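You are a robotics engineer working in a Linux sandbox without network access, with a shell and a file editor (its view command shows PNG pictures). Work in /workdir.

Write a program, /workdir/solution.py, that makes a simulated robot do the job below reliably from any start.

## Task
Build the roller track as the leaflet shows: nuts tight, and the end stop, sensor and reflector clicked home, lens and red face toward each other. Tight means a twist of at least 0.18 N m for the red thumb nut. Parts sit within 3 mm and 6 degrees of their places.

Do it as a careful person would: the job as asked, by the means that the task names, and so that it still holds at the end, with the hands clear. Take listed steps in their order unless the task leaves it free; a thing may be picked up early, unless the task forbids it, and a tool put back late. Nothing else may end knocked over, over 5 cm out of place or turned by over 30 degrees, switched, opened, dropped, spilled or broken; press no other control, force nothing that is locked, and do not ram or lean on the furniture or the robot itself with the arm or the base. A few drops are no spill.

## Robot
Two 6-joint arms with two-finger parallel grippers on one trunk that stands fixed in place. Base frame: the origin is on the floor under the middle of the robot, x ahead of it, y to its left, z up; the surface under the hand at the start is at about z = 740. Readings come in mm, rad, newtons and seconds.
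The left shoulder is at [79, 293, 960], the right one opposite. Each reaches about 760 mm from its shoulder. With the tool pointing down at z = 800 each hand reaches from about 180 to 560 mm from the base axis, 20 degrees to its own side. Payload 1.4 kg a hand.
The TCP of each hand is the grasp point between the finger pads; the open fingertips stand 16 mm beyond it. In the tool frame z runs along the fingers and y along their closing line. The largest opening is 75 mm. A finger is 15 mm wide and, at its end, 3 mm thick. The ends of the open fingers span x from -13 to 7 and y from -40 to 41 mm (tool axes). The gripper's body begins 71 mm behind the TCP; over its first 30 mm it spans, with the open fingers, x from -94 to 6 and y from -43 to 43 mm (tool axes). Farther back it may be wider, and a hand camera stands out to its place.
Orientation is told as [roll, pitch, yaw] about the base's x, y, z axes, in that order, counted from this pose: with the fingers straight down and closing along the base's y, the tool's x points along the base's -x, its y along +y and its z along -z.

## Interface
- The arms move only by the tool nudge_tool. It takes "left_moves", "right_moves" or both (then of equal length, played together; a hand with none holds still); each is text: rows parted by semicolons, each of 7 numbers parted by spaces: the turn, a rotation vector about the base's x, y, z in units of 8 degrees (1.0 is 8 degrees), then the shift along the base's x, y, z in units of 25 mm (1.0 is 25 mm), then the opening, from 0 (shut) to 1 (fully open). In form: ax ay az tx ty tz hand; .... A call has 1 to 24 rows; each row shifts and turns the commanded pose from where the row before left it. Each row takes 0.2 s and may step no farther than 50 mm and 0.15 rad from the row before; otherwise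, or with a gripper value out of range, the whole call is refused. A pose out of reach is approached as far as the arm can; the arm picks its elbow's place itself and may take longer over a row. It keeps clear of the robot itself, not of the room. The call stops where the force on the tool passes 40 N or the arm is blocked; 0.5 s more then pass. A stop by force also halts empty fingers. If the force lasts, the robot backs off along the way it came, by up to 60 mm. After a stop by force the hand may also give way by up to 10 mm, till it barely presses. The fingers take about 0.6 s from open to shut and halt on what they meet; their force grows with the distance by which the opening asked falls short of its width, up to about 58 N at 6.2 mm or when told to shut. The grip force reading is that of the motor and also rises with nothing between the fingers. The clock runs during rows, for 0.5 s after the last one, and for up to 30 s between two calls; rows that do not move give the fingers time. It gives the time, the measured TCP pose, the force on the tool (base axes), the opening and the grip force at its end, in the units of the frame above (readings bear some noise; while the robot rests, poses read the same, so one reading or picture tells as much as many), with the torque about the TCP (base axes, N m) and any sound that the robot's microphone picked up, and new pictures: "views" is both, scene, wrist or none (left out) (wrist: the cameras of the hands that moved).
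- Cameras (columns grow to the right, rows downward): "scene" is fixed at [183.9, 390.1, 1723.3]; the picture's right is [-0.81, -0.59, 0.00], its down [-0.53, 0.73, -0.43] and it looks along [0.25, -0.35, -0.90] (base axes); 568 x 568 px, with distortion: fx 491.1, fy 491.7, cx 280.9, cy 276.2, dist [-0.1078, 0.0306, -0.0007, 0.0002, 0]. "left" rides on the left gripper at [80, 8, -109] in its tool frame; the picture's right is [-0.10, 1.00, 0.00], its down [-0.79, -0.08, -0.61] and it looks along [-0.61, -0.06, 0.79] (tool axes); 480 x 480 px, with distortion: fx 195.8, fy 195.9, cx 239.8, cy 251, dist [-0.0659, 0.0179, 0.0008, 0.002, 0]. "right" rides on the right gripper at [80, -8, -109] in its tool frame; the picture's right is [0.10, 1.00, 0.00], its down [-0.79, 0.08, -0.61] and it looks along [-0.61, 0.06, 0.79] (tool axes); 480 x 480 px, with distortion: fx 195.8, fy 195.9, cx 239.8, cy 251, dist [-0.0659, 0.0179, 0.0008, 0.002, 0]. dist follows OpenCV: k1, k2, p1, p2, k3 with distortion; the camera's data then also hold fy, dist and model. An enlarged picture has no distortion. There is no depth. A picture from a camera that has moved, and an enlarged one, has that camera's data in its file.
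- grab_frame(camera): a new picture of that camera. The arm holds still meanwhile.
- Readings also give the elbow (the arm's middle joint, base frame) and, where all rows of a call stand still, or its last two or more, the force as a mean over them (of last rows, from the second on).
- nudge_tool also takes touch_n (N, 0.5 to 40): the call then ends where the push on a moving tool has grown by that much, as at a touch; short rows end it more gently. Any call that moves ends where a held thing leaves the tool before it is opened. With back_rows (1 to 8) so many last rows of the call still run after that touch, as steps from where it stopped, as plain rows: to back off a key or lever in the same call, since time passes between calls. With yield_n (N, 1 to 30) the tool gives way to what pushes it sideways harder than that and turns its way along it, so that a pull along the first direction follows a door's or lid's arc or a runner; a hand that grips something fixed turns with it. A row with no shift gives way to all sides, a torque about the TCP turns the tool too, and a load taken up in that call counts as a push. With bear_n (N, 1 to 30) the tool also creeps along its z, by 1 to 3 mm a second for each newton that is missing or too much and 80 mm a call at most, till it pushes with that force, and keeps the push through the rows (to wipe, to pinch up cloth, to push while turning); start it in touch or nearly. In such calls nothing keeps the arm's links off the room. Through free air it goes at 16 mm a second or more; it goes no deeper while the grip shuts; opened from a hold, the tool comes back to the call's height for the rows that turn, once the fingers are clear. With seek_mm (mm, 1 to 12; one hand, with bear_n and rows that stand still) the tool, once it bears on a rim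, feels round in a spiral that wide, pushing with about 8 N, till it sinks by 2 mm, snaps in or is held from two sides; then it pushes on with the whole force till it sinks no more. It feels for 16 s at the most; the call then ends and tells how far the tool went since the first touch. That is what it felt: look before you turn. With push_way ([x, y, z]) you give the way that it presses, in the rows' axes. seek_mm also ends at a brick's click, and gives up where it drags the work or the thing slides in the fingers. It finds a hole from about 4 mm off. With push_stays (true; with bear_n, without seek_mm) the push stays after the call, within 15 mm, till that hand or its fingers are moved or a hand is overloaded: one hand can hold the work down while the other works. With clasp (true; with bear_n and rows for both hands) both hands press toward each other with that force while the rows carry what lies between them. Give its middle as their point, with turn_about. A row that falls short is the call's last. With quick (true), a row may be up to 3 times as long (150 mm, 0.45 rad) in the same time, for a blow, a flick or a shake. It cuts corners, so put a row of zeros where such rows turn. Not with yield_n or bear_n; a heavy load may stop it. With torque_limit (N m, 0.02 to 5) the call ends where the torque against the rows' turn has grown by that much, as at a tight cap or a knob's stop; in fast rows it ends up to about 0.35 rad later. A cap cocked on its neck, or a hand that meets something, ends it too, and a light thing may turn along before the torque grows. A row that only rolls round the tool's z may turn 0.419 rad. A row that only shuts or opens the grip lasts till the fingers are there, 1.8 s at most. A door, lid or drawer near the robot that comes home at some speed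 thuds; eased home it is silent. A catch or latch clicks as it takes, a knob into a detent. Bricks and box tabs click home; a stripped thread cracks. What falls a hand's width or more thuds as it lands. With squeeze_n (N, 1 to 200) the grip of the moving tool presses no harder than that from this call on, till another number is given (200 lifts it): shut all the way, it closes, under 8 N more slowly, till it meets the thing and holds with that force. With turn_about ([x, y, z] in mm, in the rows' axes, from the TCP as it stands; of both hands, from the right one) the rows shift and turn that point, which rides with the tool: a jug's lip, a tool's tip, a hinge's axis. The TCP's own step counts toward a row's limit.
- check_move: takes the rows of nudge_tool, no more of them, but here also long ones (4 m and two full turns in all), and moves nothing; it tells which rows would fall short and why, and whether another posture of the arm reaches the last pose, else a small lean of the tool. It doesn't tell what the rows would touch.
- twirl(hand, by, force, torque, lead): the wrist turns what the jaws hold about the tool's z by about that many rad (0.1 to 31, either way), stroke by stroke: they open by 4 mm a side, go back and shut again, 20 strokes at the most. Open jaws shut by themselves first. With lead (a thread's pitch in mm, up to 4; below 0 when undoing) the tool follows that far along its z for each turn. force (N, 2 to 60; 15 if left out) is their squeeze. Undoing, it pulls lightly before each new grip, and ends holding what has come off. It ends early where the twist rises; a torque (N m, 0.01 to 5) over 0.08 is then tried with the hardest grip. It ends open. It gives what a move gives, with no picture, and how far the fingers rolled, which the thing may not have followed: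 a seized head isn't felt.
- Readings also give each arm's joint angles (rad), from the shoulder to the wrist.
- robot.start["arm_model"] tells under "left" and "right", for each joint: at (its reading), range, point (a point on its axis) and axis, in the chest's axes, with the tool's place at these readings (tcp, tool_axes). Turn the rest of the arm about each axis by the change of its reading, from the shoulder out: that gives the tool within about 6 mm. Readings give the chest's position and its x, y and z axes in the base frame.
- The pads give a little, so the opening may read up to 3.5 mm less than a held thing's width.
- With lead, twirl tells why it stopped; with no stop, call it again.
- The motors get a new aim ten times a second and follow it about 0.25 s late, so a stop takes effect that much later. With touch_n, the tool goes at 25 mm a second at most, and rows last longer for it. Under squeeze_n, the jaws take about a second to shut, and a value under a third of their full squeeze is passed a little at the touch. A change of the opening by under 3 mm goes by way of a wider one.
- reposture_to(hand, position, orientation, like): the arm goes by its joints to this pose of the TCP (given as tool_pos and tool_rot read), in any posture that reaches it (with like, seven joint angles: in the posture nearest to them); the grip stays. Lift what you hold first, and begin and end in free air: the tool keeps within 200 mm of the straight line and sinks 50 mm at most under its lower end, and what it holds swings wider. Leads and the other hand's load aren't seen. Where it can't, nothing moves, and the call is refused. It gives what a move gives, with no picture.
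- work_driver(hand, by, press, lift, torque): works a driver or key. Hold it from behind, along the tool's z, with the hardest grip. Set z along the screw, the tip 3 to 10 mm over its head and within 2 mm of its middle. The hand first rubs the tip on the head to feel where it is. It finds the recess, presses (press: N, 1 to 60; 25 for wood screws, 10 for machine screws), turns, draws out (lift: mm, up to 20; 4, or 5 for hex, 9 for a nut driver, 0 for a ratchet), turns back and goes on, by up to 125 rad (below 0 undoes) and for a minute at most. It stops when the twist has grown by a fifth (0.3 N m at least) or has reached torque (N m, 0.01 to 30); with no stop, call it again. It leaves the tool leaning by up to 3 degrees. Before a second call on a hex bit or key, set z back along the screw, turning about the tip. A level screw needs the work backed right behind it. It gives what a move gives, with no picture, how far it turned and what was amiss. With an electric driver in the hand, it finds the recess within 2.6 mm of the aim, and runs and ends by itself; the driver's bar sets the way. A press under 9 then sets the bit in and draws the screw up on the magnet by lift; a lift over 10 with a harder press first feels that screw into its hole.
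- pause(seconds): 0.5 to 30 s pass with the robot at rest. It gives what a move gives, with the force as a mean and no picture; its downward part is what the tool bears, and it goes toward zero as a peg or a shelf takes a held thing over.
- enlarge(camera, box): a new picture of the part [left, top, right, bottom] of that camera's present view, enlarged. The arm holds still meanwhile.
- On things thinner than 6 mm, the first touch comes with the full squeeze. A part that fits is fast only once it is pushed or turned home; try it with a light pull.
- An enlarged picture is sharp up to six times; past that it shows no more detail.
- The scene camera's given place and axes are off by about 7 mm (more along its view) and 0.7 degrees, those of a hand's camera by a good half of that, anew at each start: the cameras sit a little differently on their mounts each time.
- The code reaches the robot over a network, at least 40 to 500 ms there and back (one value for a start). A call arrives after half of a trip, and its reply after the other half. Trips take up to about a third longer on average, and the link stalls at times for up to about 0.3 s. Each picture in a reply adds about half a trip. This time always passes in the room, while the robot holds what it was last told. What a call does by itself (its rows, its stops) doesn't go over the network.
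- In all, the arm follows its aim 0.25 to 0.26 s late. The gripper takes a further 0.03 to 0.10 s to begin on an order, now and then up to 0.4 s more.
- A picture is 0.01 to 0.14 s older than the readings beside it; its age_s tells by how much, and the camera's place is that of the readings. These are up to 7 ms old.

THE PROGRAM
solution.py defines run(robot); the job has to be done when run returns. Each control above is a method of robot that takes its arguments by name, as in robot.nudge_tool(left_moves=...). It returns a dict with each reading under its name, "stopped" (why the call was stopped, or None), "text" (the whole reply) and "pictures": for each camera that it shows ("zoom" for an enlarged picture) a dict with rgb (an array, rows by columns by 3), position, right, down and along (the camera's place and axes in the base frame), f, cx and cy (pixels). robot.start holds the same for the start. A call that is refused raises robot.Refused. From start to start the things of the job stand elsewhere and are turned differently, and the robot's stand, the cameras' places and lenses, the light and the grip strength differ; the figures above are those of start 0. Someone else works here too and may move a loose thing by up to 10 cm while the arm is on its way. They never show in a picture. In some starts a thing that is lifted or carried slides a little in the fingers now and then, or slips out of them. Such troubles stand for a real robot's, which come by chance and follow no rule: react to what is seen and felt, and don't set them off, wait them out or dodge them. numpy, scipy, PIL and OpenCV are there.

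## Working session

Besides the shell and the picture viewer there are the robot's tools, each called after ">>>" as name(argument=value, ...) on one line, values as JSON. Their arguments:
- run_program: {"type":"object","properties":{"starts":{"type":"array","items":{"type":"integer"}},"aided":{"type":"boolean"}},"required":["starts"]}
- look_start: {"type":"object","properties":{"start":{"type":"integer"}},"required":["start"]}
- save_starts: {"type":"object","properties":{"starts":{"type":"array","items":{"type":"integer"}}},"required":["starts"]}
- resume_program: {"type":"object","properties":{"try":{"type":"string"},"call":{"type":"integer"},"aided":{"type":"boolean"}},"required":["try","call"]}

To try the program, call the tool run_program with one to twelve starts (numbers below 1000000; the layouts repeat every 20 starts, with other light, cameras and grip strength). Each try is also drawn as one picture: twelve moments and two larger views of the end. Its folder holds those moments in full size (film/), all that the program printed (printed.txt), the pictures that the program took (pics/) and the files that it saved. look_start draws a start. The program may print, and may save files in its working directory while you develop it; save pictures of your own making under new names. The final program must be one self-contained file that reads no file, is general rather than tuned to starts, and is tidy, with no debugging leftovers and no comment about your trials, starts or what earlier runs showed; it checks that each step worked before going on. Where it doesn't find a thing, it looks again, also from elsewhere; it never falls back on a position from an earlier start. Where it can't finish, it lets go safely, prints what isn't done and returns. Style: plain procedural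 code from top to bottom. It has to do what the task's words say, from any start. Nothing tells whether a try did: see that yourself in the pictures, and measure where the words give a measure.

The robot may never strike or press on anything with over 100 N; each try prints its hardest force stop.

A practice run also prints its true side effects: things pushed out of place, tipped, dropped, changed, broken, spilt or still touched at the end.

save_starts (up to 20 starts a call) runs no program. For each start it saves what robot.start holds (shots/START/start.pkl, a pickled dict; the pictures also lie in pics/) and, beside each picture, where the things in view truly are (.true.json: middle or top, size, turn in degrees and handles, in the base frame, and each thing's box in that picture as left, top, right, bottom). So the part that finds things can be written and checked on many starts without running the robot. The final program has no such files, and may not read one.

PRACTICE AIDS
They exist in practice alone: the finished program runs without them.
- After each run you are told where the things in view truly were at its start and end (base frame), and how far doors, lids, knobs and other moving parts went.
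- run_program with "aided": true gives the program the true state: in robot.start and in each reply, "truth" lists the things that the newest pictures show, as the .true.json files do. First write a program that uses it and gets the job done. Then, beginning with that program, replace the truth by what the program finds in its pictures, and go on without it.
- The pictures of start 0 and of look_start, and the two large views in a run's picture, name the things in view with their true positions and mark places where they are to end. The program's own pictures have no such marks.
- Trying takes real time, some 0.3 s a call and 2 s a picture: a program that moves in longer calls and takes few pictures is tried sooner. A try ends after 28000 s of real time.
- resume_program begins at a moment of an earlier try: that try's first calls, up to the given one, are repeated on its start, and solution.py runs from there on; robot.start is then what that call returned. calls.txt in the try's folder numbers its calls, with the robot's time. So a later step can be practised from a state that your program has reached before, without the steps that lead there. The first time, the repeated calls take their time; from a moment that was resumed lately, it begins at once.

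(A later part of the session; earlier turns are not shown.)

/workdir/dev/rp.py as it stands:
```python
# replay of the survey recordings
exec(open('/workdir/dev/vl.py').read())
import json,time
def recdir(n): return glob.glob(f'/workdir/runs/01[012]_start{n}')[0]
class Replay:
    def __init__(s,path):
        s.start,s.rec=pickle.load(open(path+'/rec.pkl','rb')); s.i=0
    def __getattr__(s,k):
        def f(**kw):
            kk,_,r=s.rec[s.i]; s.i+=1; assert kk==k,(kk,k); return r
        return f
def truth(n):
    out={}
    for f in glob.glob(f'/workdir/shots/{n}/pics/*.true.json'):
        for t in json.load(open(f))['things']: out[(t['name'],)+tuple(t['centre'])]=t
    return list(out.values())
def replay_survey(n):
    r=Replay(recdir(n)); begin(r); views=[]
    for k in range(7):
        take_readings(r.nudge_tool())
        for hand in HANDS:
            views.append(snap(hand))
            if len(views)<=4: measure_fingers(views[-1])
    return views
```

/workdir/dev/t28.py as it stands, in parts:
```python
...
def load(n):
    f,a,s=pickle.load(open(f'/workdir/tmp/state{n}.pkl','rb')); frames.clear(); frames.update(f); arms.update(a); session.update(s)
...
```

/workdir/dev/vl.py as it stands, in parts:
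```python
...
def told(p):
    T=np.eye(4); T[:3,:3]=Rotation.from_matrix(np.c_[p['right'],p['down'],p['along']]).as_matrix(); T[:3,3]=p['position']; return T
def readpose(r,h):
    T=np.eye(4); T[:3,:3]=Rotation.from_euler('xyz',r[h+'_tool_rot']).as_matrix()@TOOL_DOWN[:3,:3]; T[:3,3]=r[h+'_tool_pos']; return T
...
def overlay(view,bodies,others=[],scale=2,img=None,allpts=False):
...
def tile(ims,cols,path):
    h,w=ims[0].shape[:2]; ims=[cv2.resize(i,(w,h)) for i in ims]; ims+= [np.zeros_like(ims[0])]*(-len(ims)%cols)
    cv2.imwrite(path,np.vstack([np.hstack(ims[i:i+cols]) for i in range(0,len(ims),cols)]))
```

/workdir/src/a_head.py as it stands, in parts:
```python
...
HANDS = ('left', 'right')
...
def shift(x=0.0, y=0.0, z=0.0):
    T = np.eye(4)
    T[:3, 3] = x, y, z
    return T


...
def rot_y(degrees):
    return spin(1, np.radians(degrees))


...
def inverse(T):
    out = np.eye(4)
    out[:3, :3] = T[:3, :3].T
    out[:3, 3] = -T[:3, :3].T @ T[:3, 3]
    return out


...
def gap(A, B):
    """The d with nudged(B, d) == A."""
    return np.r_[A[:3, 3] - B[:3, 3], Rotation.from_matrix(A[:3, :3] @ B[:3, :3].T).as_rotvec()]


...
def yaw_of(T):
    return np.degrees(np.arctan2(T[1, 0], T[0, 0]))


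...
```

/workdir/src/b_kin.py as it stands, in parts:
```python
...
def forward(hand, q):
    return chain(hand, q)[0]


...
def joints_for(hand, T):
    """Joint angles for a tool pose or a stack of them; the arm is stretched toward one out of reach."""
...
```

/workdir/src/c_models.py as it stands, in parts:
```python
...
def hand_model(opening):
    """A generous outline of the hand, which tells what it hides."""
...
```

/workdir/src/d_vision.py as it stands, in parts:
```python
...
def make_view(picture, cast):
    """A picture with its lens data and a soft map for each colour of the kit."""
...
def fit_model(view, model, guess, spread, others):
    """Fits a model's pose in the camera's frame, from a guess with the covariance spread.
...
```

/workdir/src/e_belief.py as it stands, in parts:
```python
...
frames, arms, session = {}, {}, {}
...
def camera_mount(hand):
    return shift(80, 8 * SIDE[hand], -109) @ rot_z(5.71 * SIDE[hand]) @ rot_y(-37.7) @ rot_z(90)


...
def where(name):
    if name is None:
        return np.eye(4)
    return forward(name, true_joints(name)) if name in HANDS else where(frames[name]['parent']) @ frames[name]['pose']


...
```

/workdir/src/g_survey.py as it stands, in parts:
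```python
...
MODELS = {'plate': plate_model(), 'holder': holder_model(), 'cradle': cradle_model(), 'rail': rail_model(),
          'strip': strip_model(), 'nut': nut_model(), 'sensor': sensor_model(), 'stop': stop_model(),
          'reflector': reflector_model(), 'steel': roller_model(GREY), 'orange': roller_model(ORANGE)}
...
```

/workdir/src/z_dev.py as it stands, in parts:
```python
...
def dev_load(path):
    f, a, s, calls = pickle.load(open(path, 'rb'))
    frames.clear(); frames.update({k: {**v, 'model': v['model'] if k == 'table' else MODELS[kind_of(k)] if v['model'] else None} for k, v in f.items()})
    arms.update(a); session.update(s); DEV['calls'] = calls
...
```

```bash
cd /workdir && df -h . | tail -1; du -sh runs tmp; cat runs/013_start0/pics/117_right.json; cat > dev/t30.py <<'EOF'
exec(open('/workdir/dev/rp.py').read())
def loadpic(run,fn):
    p=json.load(open(f'{run}/pics/{fn}.json')); p['rgb']=cv2.imread(f'{run}/pics/{fn}.png')[...,::-1].copy(); return p
def cam_of(hand,p):
    T=told(p)@inverse(camera_mount(hand)); q=joints_for(hand,T)
    return forward(hand,q+arms[hand]['offsets'])@frames[hand+' camera']['pose'],forward(hand,q+arms[hand]['offsets'])
if __name__=='__main__':
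  run='/workdir/runs/013_start0'; dev_load(run+'/ck/137.pkl'); ims=[]
  for fn,hand,w in (('105_left','left',16),('112_left','left',26),('117_right','right',28),('120_right','right',28)):
    p=loadpic(run,fn); v=make_view(p,session['casts'][hand]); C,T=cam_of(hand,p); iC=inverse(C)
    P=iC@where('plate'); R=P@shift(-5,0,12)
    oth=[(hand_model(w),iC@T),(frames['table']['model'],iC@where('table'))]
    if fn=='105_left': R=iC@T@shift(-30.94,0.04,27.34)@rot_y(180)
    S=np.diag(np.square([6,6,6,.02,.02,.02]))
    P2,H,s,n=fit_model(v,MODELS['plate'],P,S,oth+[(MODELS['rail'],R)])
    R2,H,s2,n2=fit_model(v,MODELS['rail'],P2@inverse(P)@R,np.diag(np.square([8,8,8,.01,.01,.01])),oth+[(MODELS['plate'],P2)])
    print(fn,'plate',s,n,gap(C@P2,where('plate')),'rail',s2,n2,(inverse(P2)@R2)[:3,3],yaw_of(inverse(P2)@R2))
    ims.append(overlay(v,[(MODELS['plate'],P2),(MODELS['rail'],R2)],oth))
  tile(ims,2,'/workdir/tmp/m.png')
EOF
python dev/t30.py
```

```text
/dev/vda        252G  2.5G   79G   4% /
994M	runs
37M	tmp
105_left plate 0.0 0 [-0. -0. -0. -0. -0.  0.] rail 1.0 100 [-348.25  186.71    2.19] 179.81700083378158
112_left plate 0.0 0 [-0. -0. -0.  0.  0. -0.] rail 0.0 0 [-5.  0. 12.] -4.0070509173003195e-14cat: runs/013_start0/pics/117_right.json: No such file or directory
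Traceback (most recent call last):
  File "/workdir/dev/t30.py", line 10, in <module>
    p=loadpic(run,fn); v=make_view(p,session['casts'][hand]); C,T=cam_of(hand,p); iC=inverse(C)
  File "/workdir/dev/t30.py", line 3, in loadpic
    p=json.load(open(f'{run}/pics/{fn}.json')); p['rgb']=cv2.imread(f'{run}/pics/{fn}.png')[...,::-1].copy(); return p
                ~~~~^^^^^^^^^^^^^^^^^^^^^^^^^
FileNotFoundError: [Errno 2] No such file or directory: '/workdir/runs/013_start0/pics/117_right.json'
```

View /workdir/tmp/m.png

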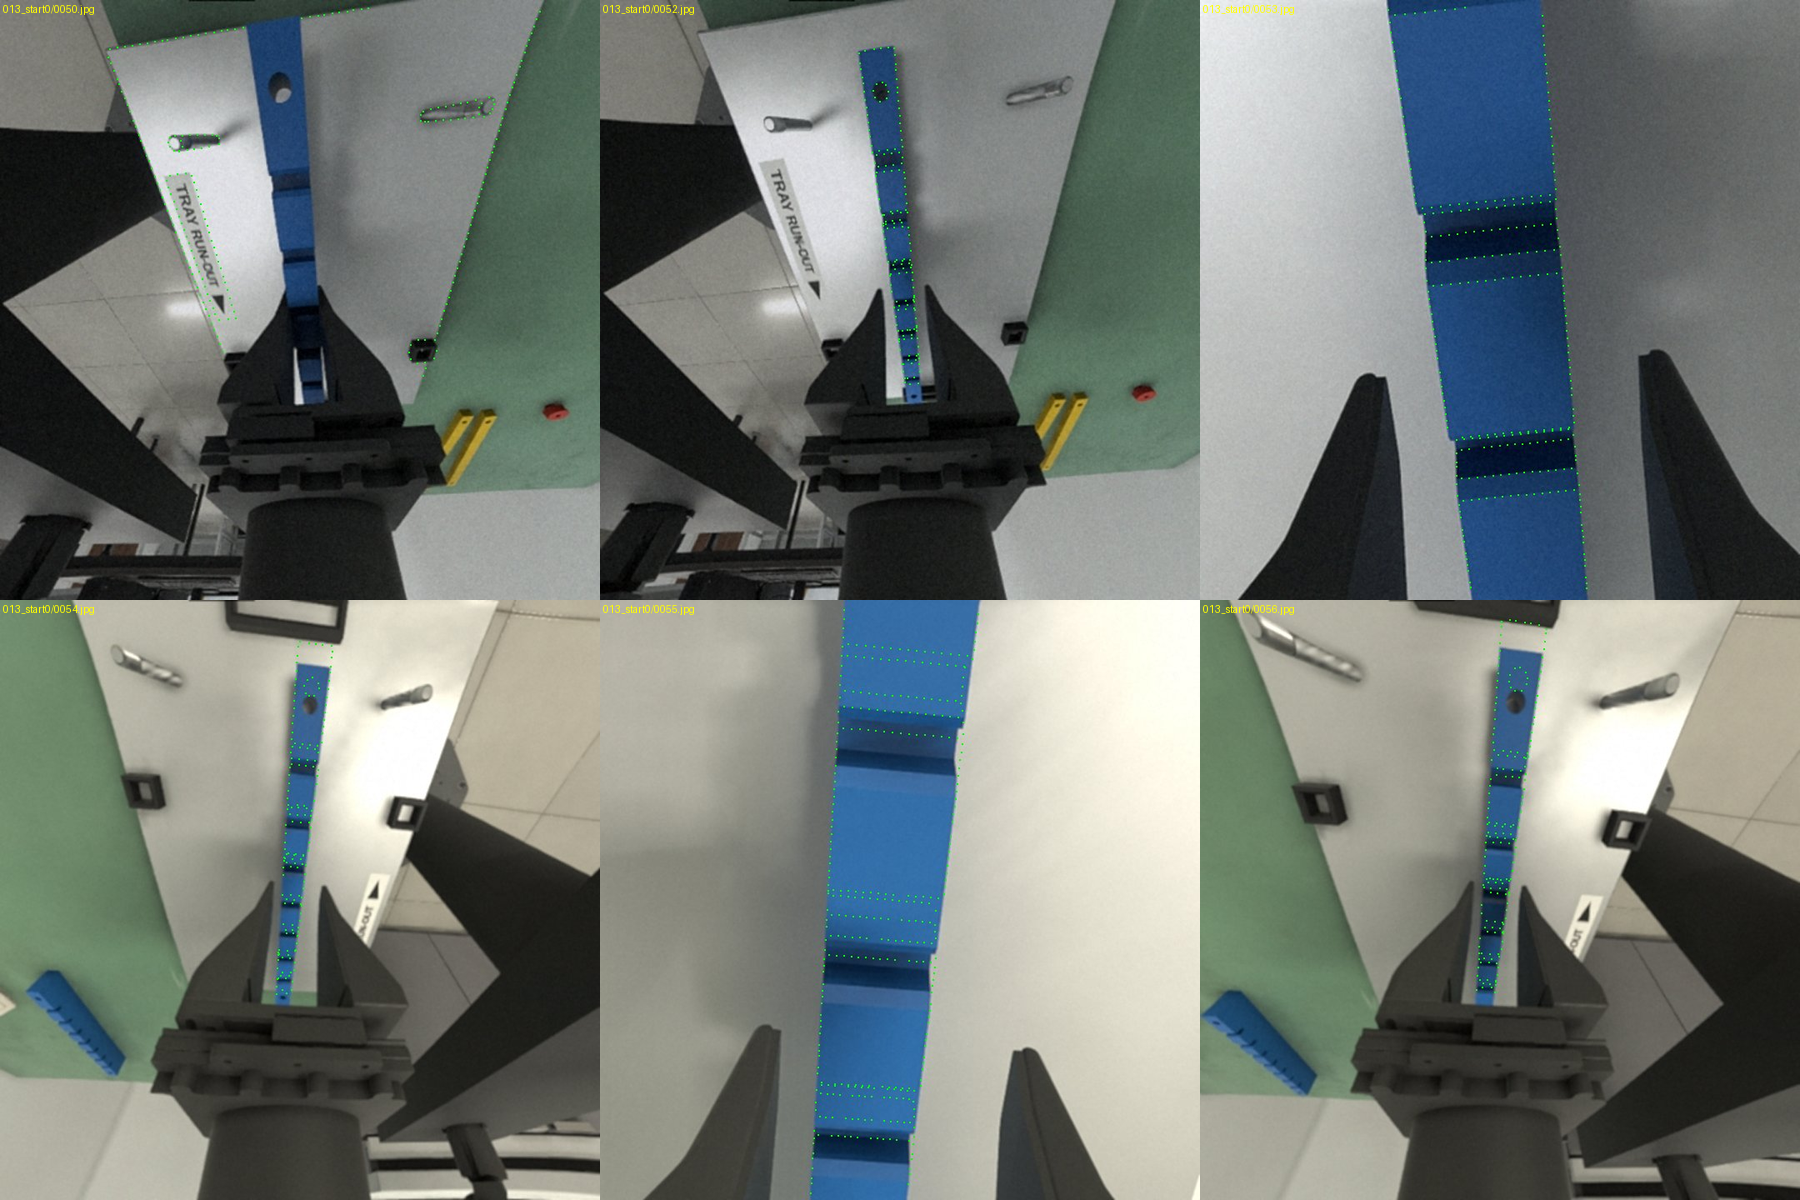

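```bash
cd /workdir && python - <<'EOF'
import glob,os
fs=[os.path.basename(f)[:-4] for f in sorted(glob.glob('runs/013_start0/pics/*.png')) if not os.path.basename(f).startswith('000')]
cs=[l.split()[0] for l in open('runs/013_start0/calls.txt') if 'grab' in l or 'enlarge' in l]
print(len(fs),len(cs)); print([(c,f) for c,f in zip(cs,fs) if 95<int(c)<125]); print(fs[-5:])
EOF
head -5 runs/013_start0/calls.txt; cat runs/013_start0/pics/117_left.json
```

```text
206 206
[('98', '117_left'), ('99', '118_zoom'), ('102', '122_left'), ('103', '123_zoom'), ('109', '130_left'), ('110', '131_zoom'), ('114', '136_right'), ('115', '137_zoom'), ('117', '139_right'), ('118', '141_zoom'), ('120', '143_right'), ('121', '144_zoom'), ('123', '146_right'), ('124', '147_zoom')]
['371_zoom', '372_right', '373_zoom', '374_right', '375_zoom']
1 2.7 s nudge_tool
2 3.0 s grab_frame
3 3.5 s grab_frame
4 7.3 s nudge_tool
5 7.7 s grab_frame
{"position": [559.3, 156.9, 902.3], "right": [-0.9861, 0.1663, -0.0061], "down": [0.129, 0.7877, 0.6024], "along": [0.105, 0.5932, -0.7982], "f": 195.8, "cx": 239.8, "cy": 251.0, "fy": 195.9, "dist": [-0.0659, 0.0179, 0.0008, 0.002, 0], "model": "radial", "age_s": 0.041}
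```

```bash
cd /workdir && sed -i "s/(('105_left','left',16),('112_left','left',26),('117_right','right',28),('120_right','right',28))/(('122_left','left',16),('130_left','left',26),('136_right','right',28),('139_right','right',28))/; s/fn=='105_left'/fn=='122_left'/" dev/t30.py && python dev/t30.py
```

```text
122_left plate 0.7424242424242424 198 [ 0.73 -0.79  1.79  0.   -0.01  0.  ] rail 1.0 110 [-10.8  -15.41  48.91] -0.06287608860426427
130_left plate 0.7103825136612022 183 [-0.22 -1.61  2.55 -0.   -0.    0.  ] rail 1.0 139 [ -7.22 -14.06  12.44] -0.2574661518428151
136_right plate 0.6944444444444444 216 [1.39 7.75 1.69 0.01 0.   0.  ] rail 1.0 123 [ -7.33 -14.09  11.96] -0.21711599966982453
139_right plate 0.6636363636363637 220 [1.23 7.72 2.13 0.01 0.   0.  ] rail 1.0 140 [ -7.32 -14.07  11.83] -0.3253523252501254
```

View /workdir/tmp/m.png

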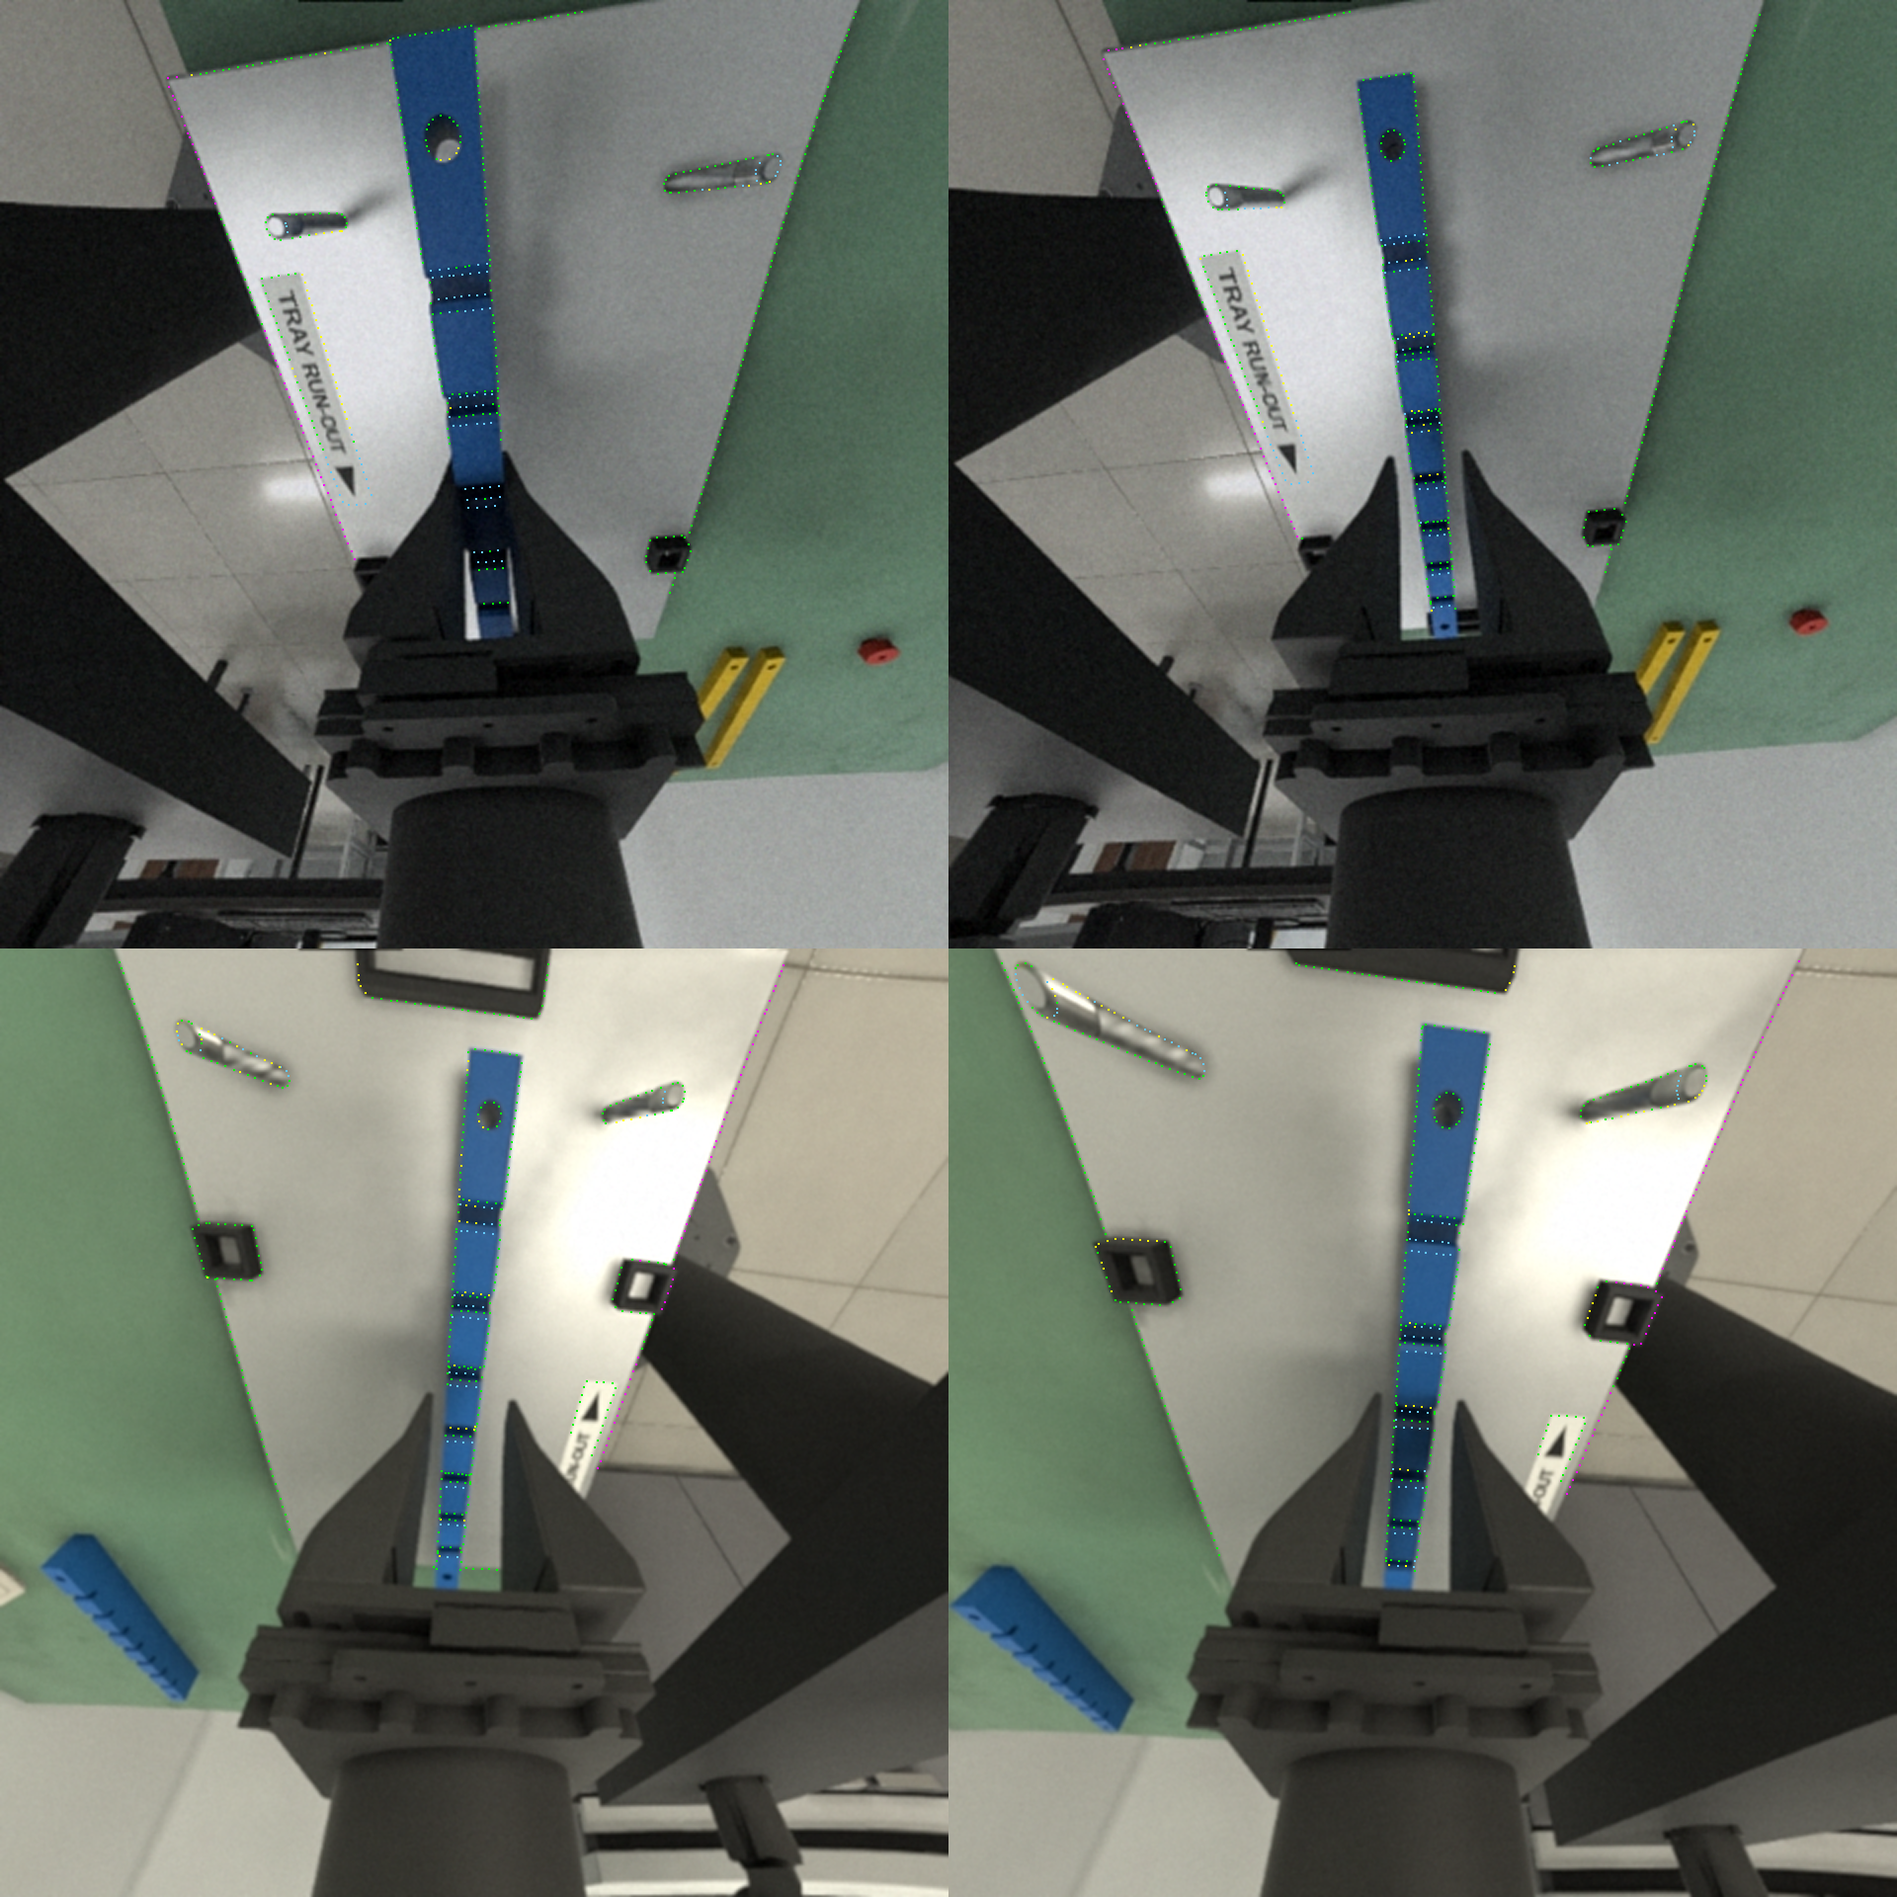

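```bash
cd /workdir && cat > dev/t31.py <<'EOF'
exec(open('/workdir/dev/t30.py').read().split("if __name__")[0])
run='/workdir/runs/013_start0'; dev_load(run+'/ck/73.pkl')
fs=[os.path.basename(f)[:-4] for f in sorted(glob.glob(run+'/pics/*.png')) if not os.path.basename(f).startswith('000')]
cs=[l.split()[0] for l in open(run+'/calls.txt') if 'grab' in l or 'enlarge' in l]
out=[]
P73=where('plate'); dev_load(run+'/ck/21.pkl'); P21=where('plate'); 
for c,fn in zip(cs,fs):
    if 'zoom' in fn or 31<int(c)<72: continue
    hand=fn.split('_')[1]; p=loadpic(run,fn); v=make_view(p,session['casts'][hand]); C,T=cam_of(hand,p); iC=inverse(C)
    P0=P21 if int(c)<32 else P73
    oth=[(hand_model(40),iC@T),(frames['table']['model'],iC@where('table'))]
    P2,H,s,n=fit_model(v,MODELS['plate'],iC@P0,np.diag(np.square([6,6,6,.02,.02,.02])),oth)
    if s<0.5 or n<60: continue
    Ct=P0@inverse(P2); Tt=Ct@inverse(frames[hand+' camera']['pose'])
    q=joints_for(hand,T); qt=joints_for(hand,Tt)
    print(c,hand[0],'%.2f %d'%(s,n),'err',gap(Tt,T)[:3],'dq',np.round(1000*(qt-q)).astype(int),'q',q)
print(arms['left']['offsets']*1000,arms['right']['offsets']*1000)
EOF
python dev/t31.py
```

```text
2 l 0.95 135 err [-2.68 -2.18 -1.65] dq [  7 -16  25 -13  -1   3] q [0.12 0.06 1.38 1.36 1.62 0.17]
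3 r 0.96 136 err [ 0.16 -1.76 -2.57] dq [ -9  -8  20 -16  -9  -9] q [0.08 0.07 1.38 1.42 1.6  0.19]
6 r 0.94 144 err [-1.21 -3.28 -2.09] dq [ -7 -14  27 -17   2  -4] q [ 0.36  0.38  1.37  1.38  1.53 -0.68]
8 l 0.89 96 err [-0.69  0.44 -3.17] dq [ -2  -3  17 -19  -4  -2] q [ 0.47  0.25  1.85  0.56  1.75 -0.49]
9 r 0.97 196 err [-1.79 -3.32 -4.14] dq [ -6  -7  26 -21  -3 -10] q [ 0.43  0.26  1.85  0.62  1.75 -0.47]
11 l 0.94 150 err [-0.48 -1.25 -2.34] dq [  4   0  11 -14   0  -1] q [ 0.33 -0.13  2.2   0.57  1.52  0.4 ]
12 r 0.96 133 err [ 0.26 -2.22 -1.65] dq [ -8   1   6  -7  -5 -16] q [ 0.28 -0.14  2.21  0.63  1.51  0.41]
15 r 0.90 116 err [-1.11  1.12 -0.68] dq [  3 -14  25 -18   0   2] q [ 0.09  0.6   1.13  1.47  1.56 -1.45]
17 l 0.98 61 err [-4.11 -3.55 -1.3 ] dq [  7 -22  35 -17   3   4] q [-0.27  0.32  1.48  0.95  1.39  0.17]
18 r 0.99 152 err [-1.07  0.78 -1.85] dq [ -3 -14  28 -24 -11  -3] q [-0.31  0.32  1.48  1.02  1.38  0.19]
20 l 0.92 79 err [ 0.52 -2.72 -1.75] dq [  5  -5  13 -11  -5   2] q [-0.37  0.2   1.56  1.14  1.5  -0.48]
21 r 0.91 132 err [ 1.91  1.16 -1.25] dq [ -2   0   4  -9 -15  -2] q [-0.42  0.2   1.56  1.21  1.49 -0.47]
23 l 0.92 224 err [-4.24 -0.63 -3.64] dq [  7 -23  56 -37   4   4] q [0.57 0.94 0.91 1.15 1.66 0.54]
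24 r 0.96 204 err [-0.31 -3.11 -1.54] dq [ -8  -6  16 -15  -3  -7] q [0.2  0.58 1.52 0.87 1.62 0.22]
26 l 0.94 221 err [-5.06 -1.98 -3.6 ] dq [ 11 -18  48 -33   7   6] q [0.55 0.97 0.99 1.03 1.65 0.52]
27 r 0.96 203 err [ 0.11 -4.02 -1.2 ] dq [ -9  -4  11 -11   1  -7] q [0.21 0.65 1.56 0.77 1.61 0.24]
29 l 0.94 176 err [-4.6  -1.73 -3.79] dq [ 10 -12  39 -29   7   5] q [0.56 1.   1.08 0.91 1.65 0.53]
30 r 0.97 193 err [ 0.45 -4.15 -1.08] dq [ -9  -2   9 -10   1  -7] q [0.21 0.7  1.63 0.64 1.6  0.23]
72 l 0.92 219 err [-3.07 -1.05 -4.73] dq [ 10  -2  22 -23   6   4] q [0.74 0.52 1.63 0.91 1.62 0.65]
73 r 0.94 203 err [ 0.28 -3.44 -3.82] dq [-10   1  15 -20   2  -6] q [0.3  0.17 2.11 0.78 1.61 0.34]
102 l 0.69 189 err [-0.81  1.85 -4.94] dq [ -2  -1  22 -16  -5  -7] q [ 0.91  1.07  0.85  1.23  1.57 -0.68]
109 l 0.70 168 err [-0.36  2.51 -5.7 ] dq [ -3  -7  36 -26  -2  -6] q [ 0.92  1.07  0.8   1.25  1.57 -0.68]
114 r 0.70 210 err [-0.82 -6.31 -4.25] dq [ -8  -2  24 -16   9  -3] q [ 0.64  0.54  1.72  0.89  1.56 -0.91]
117 r 0.68 222 err [-0.73 -6.73 -4.46] dq [ -9   0  24 -19  10  -3] q [ 0.64  0.6   1.77  0.78  1.56 -0.91]
120 r 0.69 225 err [-0.84 -6.93 -4.5 ] dq [-10   0  24 -18   8  -4] q [ 0.64  0.61  1.76  0.78  1.58 -0.91]
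123 r 0.68 225 err [-0.94 -7.15 -5.52] dq [-10   3  24 -19   9  -5] q [ 0.64  0.6   1.76  0.78  1.57 -0.91]
126 r 0.64 202 err [-1.18 -5.92 -4.1 ] dq [ -7   1  21 -16   9  -8] q [ 0.63  0.66  1.79  0.69  1.57 -0.91]
129 r 0.63 199 err [-0.46 -7.6  -4.39] dq [-12  -2  26 -23   8  -8] q [ 0.64  0.66  1.79  0.7   1.57 -0.91]
132 r 0.62 200 err [-0.59 -7.13 -5.5 ] dq [-12   2  25 -24   7  -7] q [ 0.64  0.66  1.79  0.7   1.57 -0.92]
136 r 0.68 228 err [-1.14 -6.63 -5.68] dq [-10   2  25 -22   6  -5] q [ 0.64  0.61  1.77  0.77  1.57 -0.92]
139 r 0.73 291 err [-2.61 -3.83 -4.89] dq [ -2 -10  39 -27   7  -1] q [ 0.53  0.75  1.3   1.11  1.59 -1.02]
142 r 0.76 257 err [-2.06 -4.25 -5.23] dq [ -2  -6  33 -24   9  -3] q [ 0.53  0.77  1.31  1.07  1.57 -1.03]
145 r 0.76 245 err [-1.42 -6.5  -5.5 ] dq [ -9  -4  32 -22   7  -4] q [ 0.54  0.77  1.33  1.05  1.57 -1.02]
148 r 0.75 221 err [-0.75 -6.61 -5.49] dq [-10  -4  32 -23   7  -5] q [ 0.54  0.77  1.32  1.06  1.57 -1.02]
151 r 0.75 222 err [-2.04 -3.79 -5.39] dq [ -3  -5  33 -24   6  -4] q [ 0.53  0.78  1.31  1.06  1.57 -1.02]
154 r 0.75 222 err [-2.25 -3.65 -6.55] dq [ -2   0  29 -22   5  -4] q [ 0.53  0.78  1.31  1.06  1.57 -1.02]
157 r 0.76 225 err [-2.64 -3.97 -6.43] dq [ -3  -4  35 -26   5  -4] q [ 0.53  0.78  1.32  1.05  1.57 -1.02]
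160 r 0.76 246 err [-2.59 -3.93 -6.67] dq [ -2  -1  32 -23   7  -2] q [ 0.53  0.78  1.3   1.07  1.57 -1.03]
163 r 0.76 228 err [-1.21 -7.04 -4.49] dq [ -9  -6  32 -20   9  -5] q [ 0.54  0.79  1.31  1.05  1.57 -1.02]
166 r 0.72 276 err [-2.   -5.55 -6.61] dq [ -6  -9  44 -32   6  -1] q [ 0.54  0.77  1.27  1.12  1.57 -1.02]
169 r 0.72 271 err [-1.47 -6.43 -5.45] dq [ -9  -7  36 -25   6  -3] q [ 0.54  0.77  1.3   1.09  1.57 -1.02]
172 r 0.74 245 err [-2.29 -3.69 -5.32] dq [ -2  -5  32 -23   7  -3] q [ 0.53  0.79  1.31  1.07  1.57 -1.03]
175 r 0.75 222 err [-2.8  -4.1  -6.55] dq [ -3  -3  35 -24   4  -5] q [ 0.53  0.78  1.31  1.06  1.57 -1.02]
178 r 0.77 226 err [-2.6  -4.   -6.72] dq [ -2  -1  31 -22   6  -4] q [ 0.53  0.77  1.31  1.06  1.57 -1.02]
181 r 0.75 236 err [-1.9  -3.91 -5.67] dq [ -3  -1  27 -20   7  -3] q [ 0.53  0.77  1.31  1.06  1.57 -1.03]
184 r 0.76 229 err [-1.39 -6.1  -5.47] dq [ -8  -5  32 -22   6  -5] q [ 0.53  0.78  1.31  1.06  1.57 -1.02]
187 r 0.74 245 err [-1.35 -6.57 -4.96] dq [ -8  -7  35 -24   9  -5] q [ 0.54  0.78  1.32  1.06  1.57 -1.02]
190 r 0.75 225 err [-1.47 -6.54 -4.55] dq [ -9  -6  31 -20   7  -4] q [ 0.54  0.79  1.32  1.05  1.57 -1.02]
193 r 0.69 277 err [-1.97 -5.69 -6.36] dq [ -6  -9  43 -31   7  -2] q [ 0.54  0.76  1.27  1.13  1.57 -1.02]
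196 r 0.71 262 err [-1.56 -6.34 -5.18] dq [ -8  -8  36 -24   6  -3] q [ 0.54  0.78  1.29  1.08  1.57 -1.02]
199 r 0.74 230 err [-1.28 -6.38 -5.54] dq [ -9  -4  32 -22   6  -5] q [ 0.54  0.78  1.31  1.06  1.58 -1.02]
202 r 0.75 226 err [-2.42 -3.73 -6.82] dq [ -2  -1  31 -23   6  -4] q [ 0.53  0.78  1.31  1.06  1.57 -1.02]
205 r 0.78 214 err [-1.54 -4.71 -4.84] dq [ -4  -1  25 -16   8  -5] q [ 0.53  0.79  1.32  1.04  1.57 -1.02]
208 r 0.71 278 err [-1.92 -5.82 -6.37] dq [ -6  -9  43 -31   8  -2] q [ 0.53  0.76  1.27  1.12  1.57 -1.02]
211 r 0.73 266 err [-1.43 -6.57 -5.2 ] dq [ -8  -8  38 -25   8  -4] q [ 0.54  0.77  1.29  1.09  1.57 -1.02]
214 r 0.74 238 err [-1.18 -6.26 -5.44] dq [ -8  -3  30 -20   7  -3] q [ 0.54  0.78  1.31  1.06  1.57 -1.02]
217 r 0.76 238 err [-2.4  -3.64 -6.6 ] dq [ -2  -2  32 -24   7  -4] q [ 0.53  0.78  1.31  1.06  1.57 -1.02]
220 r 0.75 223 err [-2.35 -3.81 -6.74] dq [ -2  -1  31 -23   6  -4] q [ 0.53  0.78  1.3   1.06  1.57 -1.02]
223 r 0.75 212 err [-1.   -6.23 -5.36] dq [ -9  -3  29 -20   7  -5] q [ 0.54  0.78  1.31  1.06  1.57 -1.02]
226 r 0.76 230 err [-0.84 -5.85 -5.81] dq [ -9  -3  31 -24   5  -5] q [ 0.54  0.79  1.31  1.06  1.57 -1.02]
229 r 0.76 238 err [-1.52 -5.98 -7.03] dq [ -8  -3  35 -27   5  -5] q [ 0.54  0.78  1.3   1.07  1.58 -1.02]
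232 r 0.76 211 err [-1.22 -7.22 -4.46] dq [ -9  -7  34 -21   9  -5] q [ 0.54  0.79  1.31  1.05  1.57 -1.02]
235 r 0.75 203 err [-1.92 -5.43 -2.14] dq [ -4 -11  31 -16  11  -5] q [ 0.54  0.78  1.34  1.02  1.58 -1.02]
238 r 0.78 205 err [-1.65 -5.68  0.14] dq [ -5 -12  24  -7  12  -5] q [ 0.54  0.78  1.35  1.    1.58 -1.02]
243 r 0.76 196 err [-1.03 -6.26 -6.53] dq [ -9  -3  35 -28   5  -5] q [ 0.53  0.8   1.32  1.05  1.56 -1.02]
285 l 0.66 112 err [ 1.19 -2.38 -3.84] dq [ 7 17 -5  5 -3 -7] q [0.1  0.05 1.35 1.36 1.6  0.09]
289 l 0.60 136 err [ -1.03  -2.9  -14.73] dq [ -2  14  39 -55 -22   5] q [ 0.44  0.26  1.83  0.55  1.73 -0.56]
291 l 0.65 168 err [ 1.23 -2.25 -6.27] dq [  4  13  16 -31  -4  -4] q [ 0.31 -0.14  2.18  0.58  1.51  0.32]
300 r 0.58 211 err [-1.19 -6.53 -4.19] dq [-12 -15  44 -32  -2 -10] q [0.37 0.91 1.12 1.04 1.59 0.35]
306 r 0.51 194 err [-5.42 -1.78 -4.29] dq [ 11 -30  73 -55  24 -18] q [0.36 0.94 1.18 0.94 1.6  0.36]
309 r 0.50 201 err [-3.86 -2.99 -3.67] dq [  7 -12  38 -23  24 -12] q [0.37 0.93 1.19 0.93 1.6  0.36]
318 r 0.50 194 err [-4.88 -4.51 -3.06] dq [  5 -36  78 -56  24 -19] q [0.37 0.94 1.19 0.93 1.6  0.36]
324 r 0.50 198 err [-3.45 -3.04 -2.08] dq [  7 -10  27 -12  24 -12] q [0.37 0.94 1.18 0.93 1.61 0.36]
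328 r 0.55 201 err [-3.34 -3.69 -9.36] dq [ 12   6  29 -24  44  -6] q [0.37 0.92 1.18 0.95 1.62 0.36]
331 r 0.61 227 err [-0.07 -5.44 -3.51] dq [ -8  -2  18 -15   8  -6] q [0.47 0.62 1.64 0.76 1.59 0.46]
333 r 0.62 225 err [-0.08 -5.4  -3.48] dq [ -8  -1  17 -13   8  -5] q [0.47 0.62 1.64 0.76 1.59 0.46]
335 r 0.63 222 err [-0.09 -5.59 -3.48] dq [ -9  -2  18 -15   7  -6] q [0.47 0.62 1.64 0.76 1.59 0.46]
[19.27 -6.38 13.53 -3.05  4.6  71.21] [-29.19  -2.72  13.16  64.34  -3.57  78.86]
```

```bash
cd /workdir && cat dev/plot.py; cat > dev/t32.py <<'EOF'
exec(open('/workdir/dev/rp.py').read())
for n in (0,3,7,12):
    s=pickle.load(open(f'shots/{n}/start.pkl','rb'))
    print(n,s['chest position'] if 'chest position' in s else [k for k in s if 'chest' in k],[np.round(gap(inverse(readpose(s,h))@told(s['pictures'][h]),camera_mount(h)),3) for h in HANDS])
for run in ('013_start0','013_start12'):
  L=pickle.load(open(f'runs/{run}/arrive.pkl','rb'))
  for hand in HANDS:
    print(run,hand)
    prev=None
    for c,h,before,goal,true,aim,read,way,push in L:
        if h==hand:
            if not push and prev is not None and run.endswith('t0') and hand=='right' and 110<c<235: print(c,'want',np.round(1000*(goal-before)).astype(int),'did',np.round(1000*(read-prev)).astype(int),'lag',np.round(1000*(aim-read)).astype(int))
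            prev=read
EOF
python dev/t32.py
```

```text
import numpy as np,cv2
COL=[(200,0,0),(0,0,220),(0,150,0),(0,150,220),(180,0,180),(0,0,0),(150,150,0)]
def plot(series,title='',size=(320,220),xl=None,yl=None,lines=False):
    im=np.full((size[1],size[0],3),255,np.uint8); X=np.concatenate([np.ravel(s[0]) for s in series]); Y=np.concatenate([np.ravel(s[1]) for s in series])
    xl=xl or (X.min(),X.max()+1e-9); yl=yl or (Y.min(),Y.max()+1e-9)
    fx=lambda x:int(40+(np.clip(x,*xl)-xl[0])/(xl[1]-xl[0])*(size[0]-50)); fy=lambda y:int(size[1]-16-(np.clip(y,*yl)-yl[0])/(yl[1]-yl[0])*(size[1]-32))
    for t in np.linspace(*yl,5): cv2.line(im,(40,fy(t)),(size[0]-10,fy(t)),(220,220,220)); cv2.putText(im,'%.3g'%t,(0,fy(t)+3),0,.32,(0,0,0))
    for t in np.linspace(*xl,5): cv2.line(im,(fx(t),16),(fx(t),size[1]-16),(220,220,220)); cv2.putText(im,'%.3g'%t,(fx(t)-12,size[1]-3),0,.32,(0,0,0))
    for k,s in enumerate(series):
        p=[(fx(x),fy(y)) for x,y in zip(s[0],s[1])]
        for a in p: cv2.circle(im,a,2,COL[k%7],-1)
        if lines:
            for a,b in zip(p,p[1:]): cv2.line(im,a,b,COL[k%7])
    cv2.putText(im,title,(44,11),0,.4,(0,0,0)); return im
0 [0.0, -0.0, 959.8] [array([-0.71,  0.43, -1.27, -0.  , -0.  , -0.  ]), array([-0.27,  0.73, -0.3 , -0.  ,  0.  ,  0.  ])]
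3 [-0.0, 0.1, 960.0] [array([ 1.07,  0.37, -1.39, -0.  , -0.  , -0.  ]), array([ 0.69,  0.53, -0.39, -0.  ,  0.  ,  0.  ])]
7 [0.2, 0.2, 960.0] [array([ 0.91, -0.58, -1.71,  0.  ,  0.  , -0.  ]), array([ 0.96,  0.01, -0.25,  0.  , -0.  ,  0.  ])]
12 [-0.0, -0.0, 960.1] [array([ 0.18,  0.49, -1.3 ,  0.  , -0.  , -0.  ]), array([-0.06,  0.48,  0.03,  0.  , -0.  ,  0.  ])]
013_start0 left
013_start0 right
113 want [1177  492 -107 -197   34 -714] did [1175  488 -109 -202   26 -715] lag [ 2 16  1  0  7 -6]
116 want [   3   62   44 -109   15   -1] did [   2   59   47 -106    9    0] lag [ 2 19 -2 -4 13 -8]
119 want [ 1  1 -3 -4  8 -1] did [ 1  7 -1 -6 14 -1] lag [  2  14 -15  -2   5  -7]
122 want [ 0 -4 -3  2 -5  0] did [ 2 -7 -1  1 -6  0] lag [  0 -11 -16   8 -10  -6]
125 want [ -3  58  25 -83   0   1] did [-14  56  27 -88  -5   0] lag [-3 18 -3  3 -5  6]
128 want [5 4 1 5 4 0] did [ 9  9 -3  6  3  4] lag [ 5 13  1  9  8  2]
131 want [ 1 -5  2  0  3 -3] did [  0  -3   3   4   2 -11] lag [  6 -16   0   5   8   0]
135 want [  0 -54 -26  80   0   0] did [  3 -55 -16  71   3  -2] lag [  2 -17 -23  16   5   2]
138 want [-109  138 -477  342   13 -107] did [-111  136 -468  339   14  -98] lag [ -6  16 -10   7   7 -10]
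141 want [ -1  18  10 -43 -16  -7] did [ -2  24   5 -36 -20 -12] lag [-4 11 -3 -1 -9 -3]
144 want [  1   4  14 -24   1   5] did [  7   3  21 -30   4   6] lag [  4  13 -11   6   3   7]
147 want [  1   4 -12   8  -2   2] did [  3   3 -10  11  -5   1] lag [  2  15 -27  13  -7   7]
150 want [-3  3 -4  1  2  1] did [-6  5 -7  3  3  0] lag [ -6  12 -24  12   5   8]
153 want [-2 -2  2  0  1  0] did [-2 -2 -3  3  1  5] lag [ -6 -18  -5   9   5   3]
156 want [ 0 -1  3 -2  0 -5] did [ 0 -2  4 -7  2 -2] lag [ -6 -17  -7   8   2  -8]
159 want [ 0  0 -4  5 -1 -4] did [-2 -2 -6 10 -2 -8] lag [ -4 -15 -22   9  -8  -4]
165 want [  3 -27 -45  72   4  -1] did [ -1 -22 -48  73   4  -5] lag [  5 -24 -21  10   6  -3]
168 want [  1   3  29 -38   2   0] did [  3   4  29 -35   1   2] lag [ 1 11 -4  2  7 -5]
171 want [ -1  10  15 -27   0   0] did [ -6  18  13 -20   0  -6] lag [-5  4 -2 -5  7  1]
174 want [-1 -7  2 -6  0  4] did [  0  -6   3 -11   2  10] lag [ -7 -27  -2   0   5   4]
177 want [-1 -3 -2  4 -1 -4] did [-1 -8 -3  4 -2 -1] lag [ -6 -22 -19   9  -7  -9]
180 want [ 0  5  0  1 -1 -3] did [ -2   1   1   0  -4 -10] lag [ -4  12 -20   9  -3  -2]
183 want [ 3  7 -1  0  3  6] did [ 7  3 -2 -2  6  7] lag [  2  15 -18  11   7   6]
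186 want [ 2  4  1  2 -1  0] did [ 1  5  9  1 -4  1] lag [ 2 13 -9 11 -2  5]
192 want [  1 -23 -52  75   3   0] did [  0 -19 -51  79   2   0] lag [  3 -25 -22   7   9   2]
195 want [  0   9  28 -43   1  -1] did [  1   8  21 -43   0  -2] lag [ 2 13  0 -2 11 -1]
198 want [  0   7  19 -24   0   2] did [  0  10  24 -30   3   7] lag [ 2 10 -6  4  8  3]
201 want [-1 -4 -5  5 -2 -4] did [-6 -5 -6  6  0 -4] lag [ -5 -25 -20   8  -4  -4]
207 want [  2 -25 -49  84  -2   2] did [  4 -29 -46  81  -1   0] lag [  6 -23 -24  13  -3   6]
210 want [  1  12  24 -34  -1   0] did [  2   8  24 -35  -2   1] lag [ 3 17 -5  4 -2  5]
213 want [  0  15  14 -25   0  -1] did [  2  17  18 -27   1  -3] lag [ 2 14 -9  6 -3 -3]
216 want [-1 -3 -4  2  0  1] did [-7 -2 -2  3  1  0] lag [ -3 -23 -26  13  -4   7]
219 want [ 0 -2 -2  1  0  2] did [-1 -5 -8  2  0  0] lag [ -3 -20 -20  11  -3   9]
222 want [ 1  3  6 -1  1  2] did [ 4  3  5 -7 -2  5] lag [ 5 16 -5  9 -1  7]
225 want [ 0  2  2  3  2 -1] did [ 1  7  3  5  3 -1] lag [ 4 10 -5 12 11  8]
228 want [ 1 -6 -1  1  0  0] did [ 1 -3 -7  8  1  1] lag [  5 -26 -14   6  10   8]
013_start12 left
013_start12 right
```

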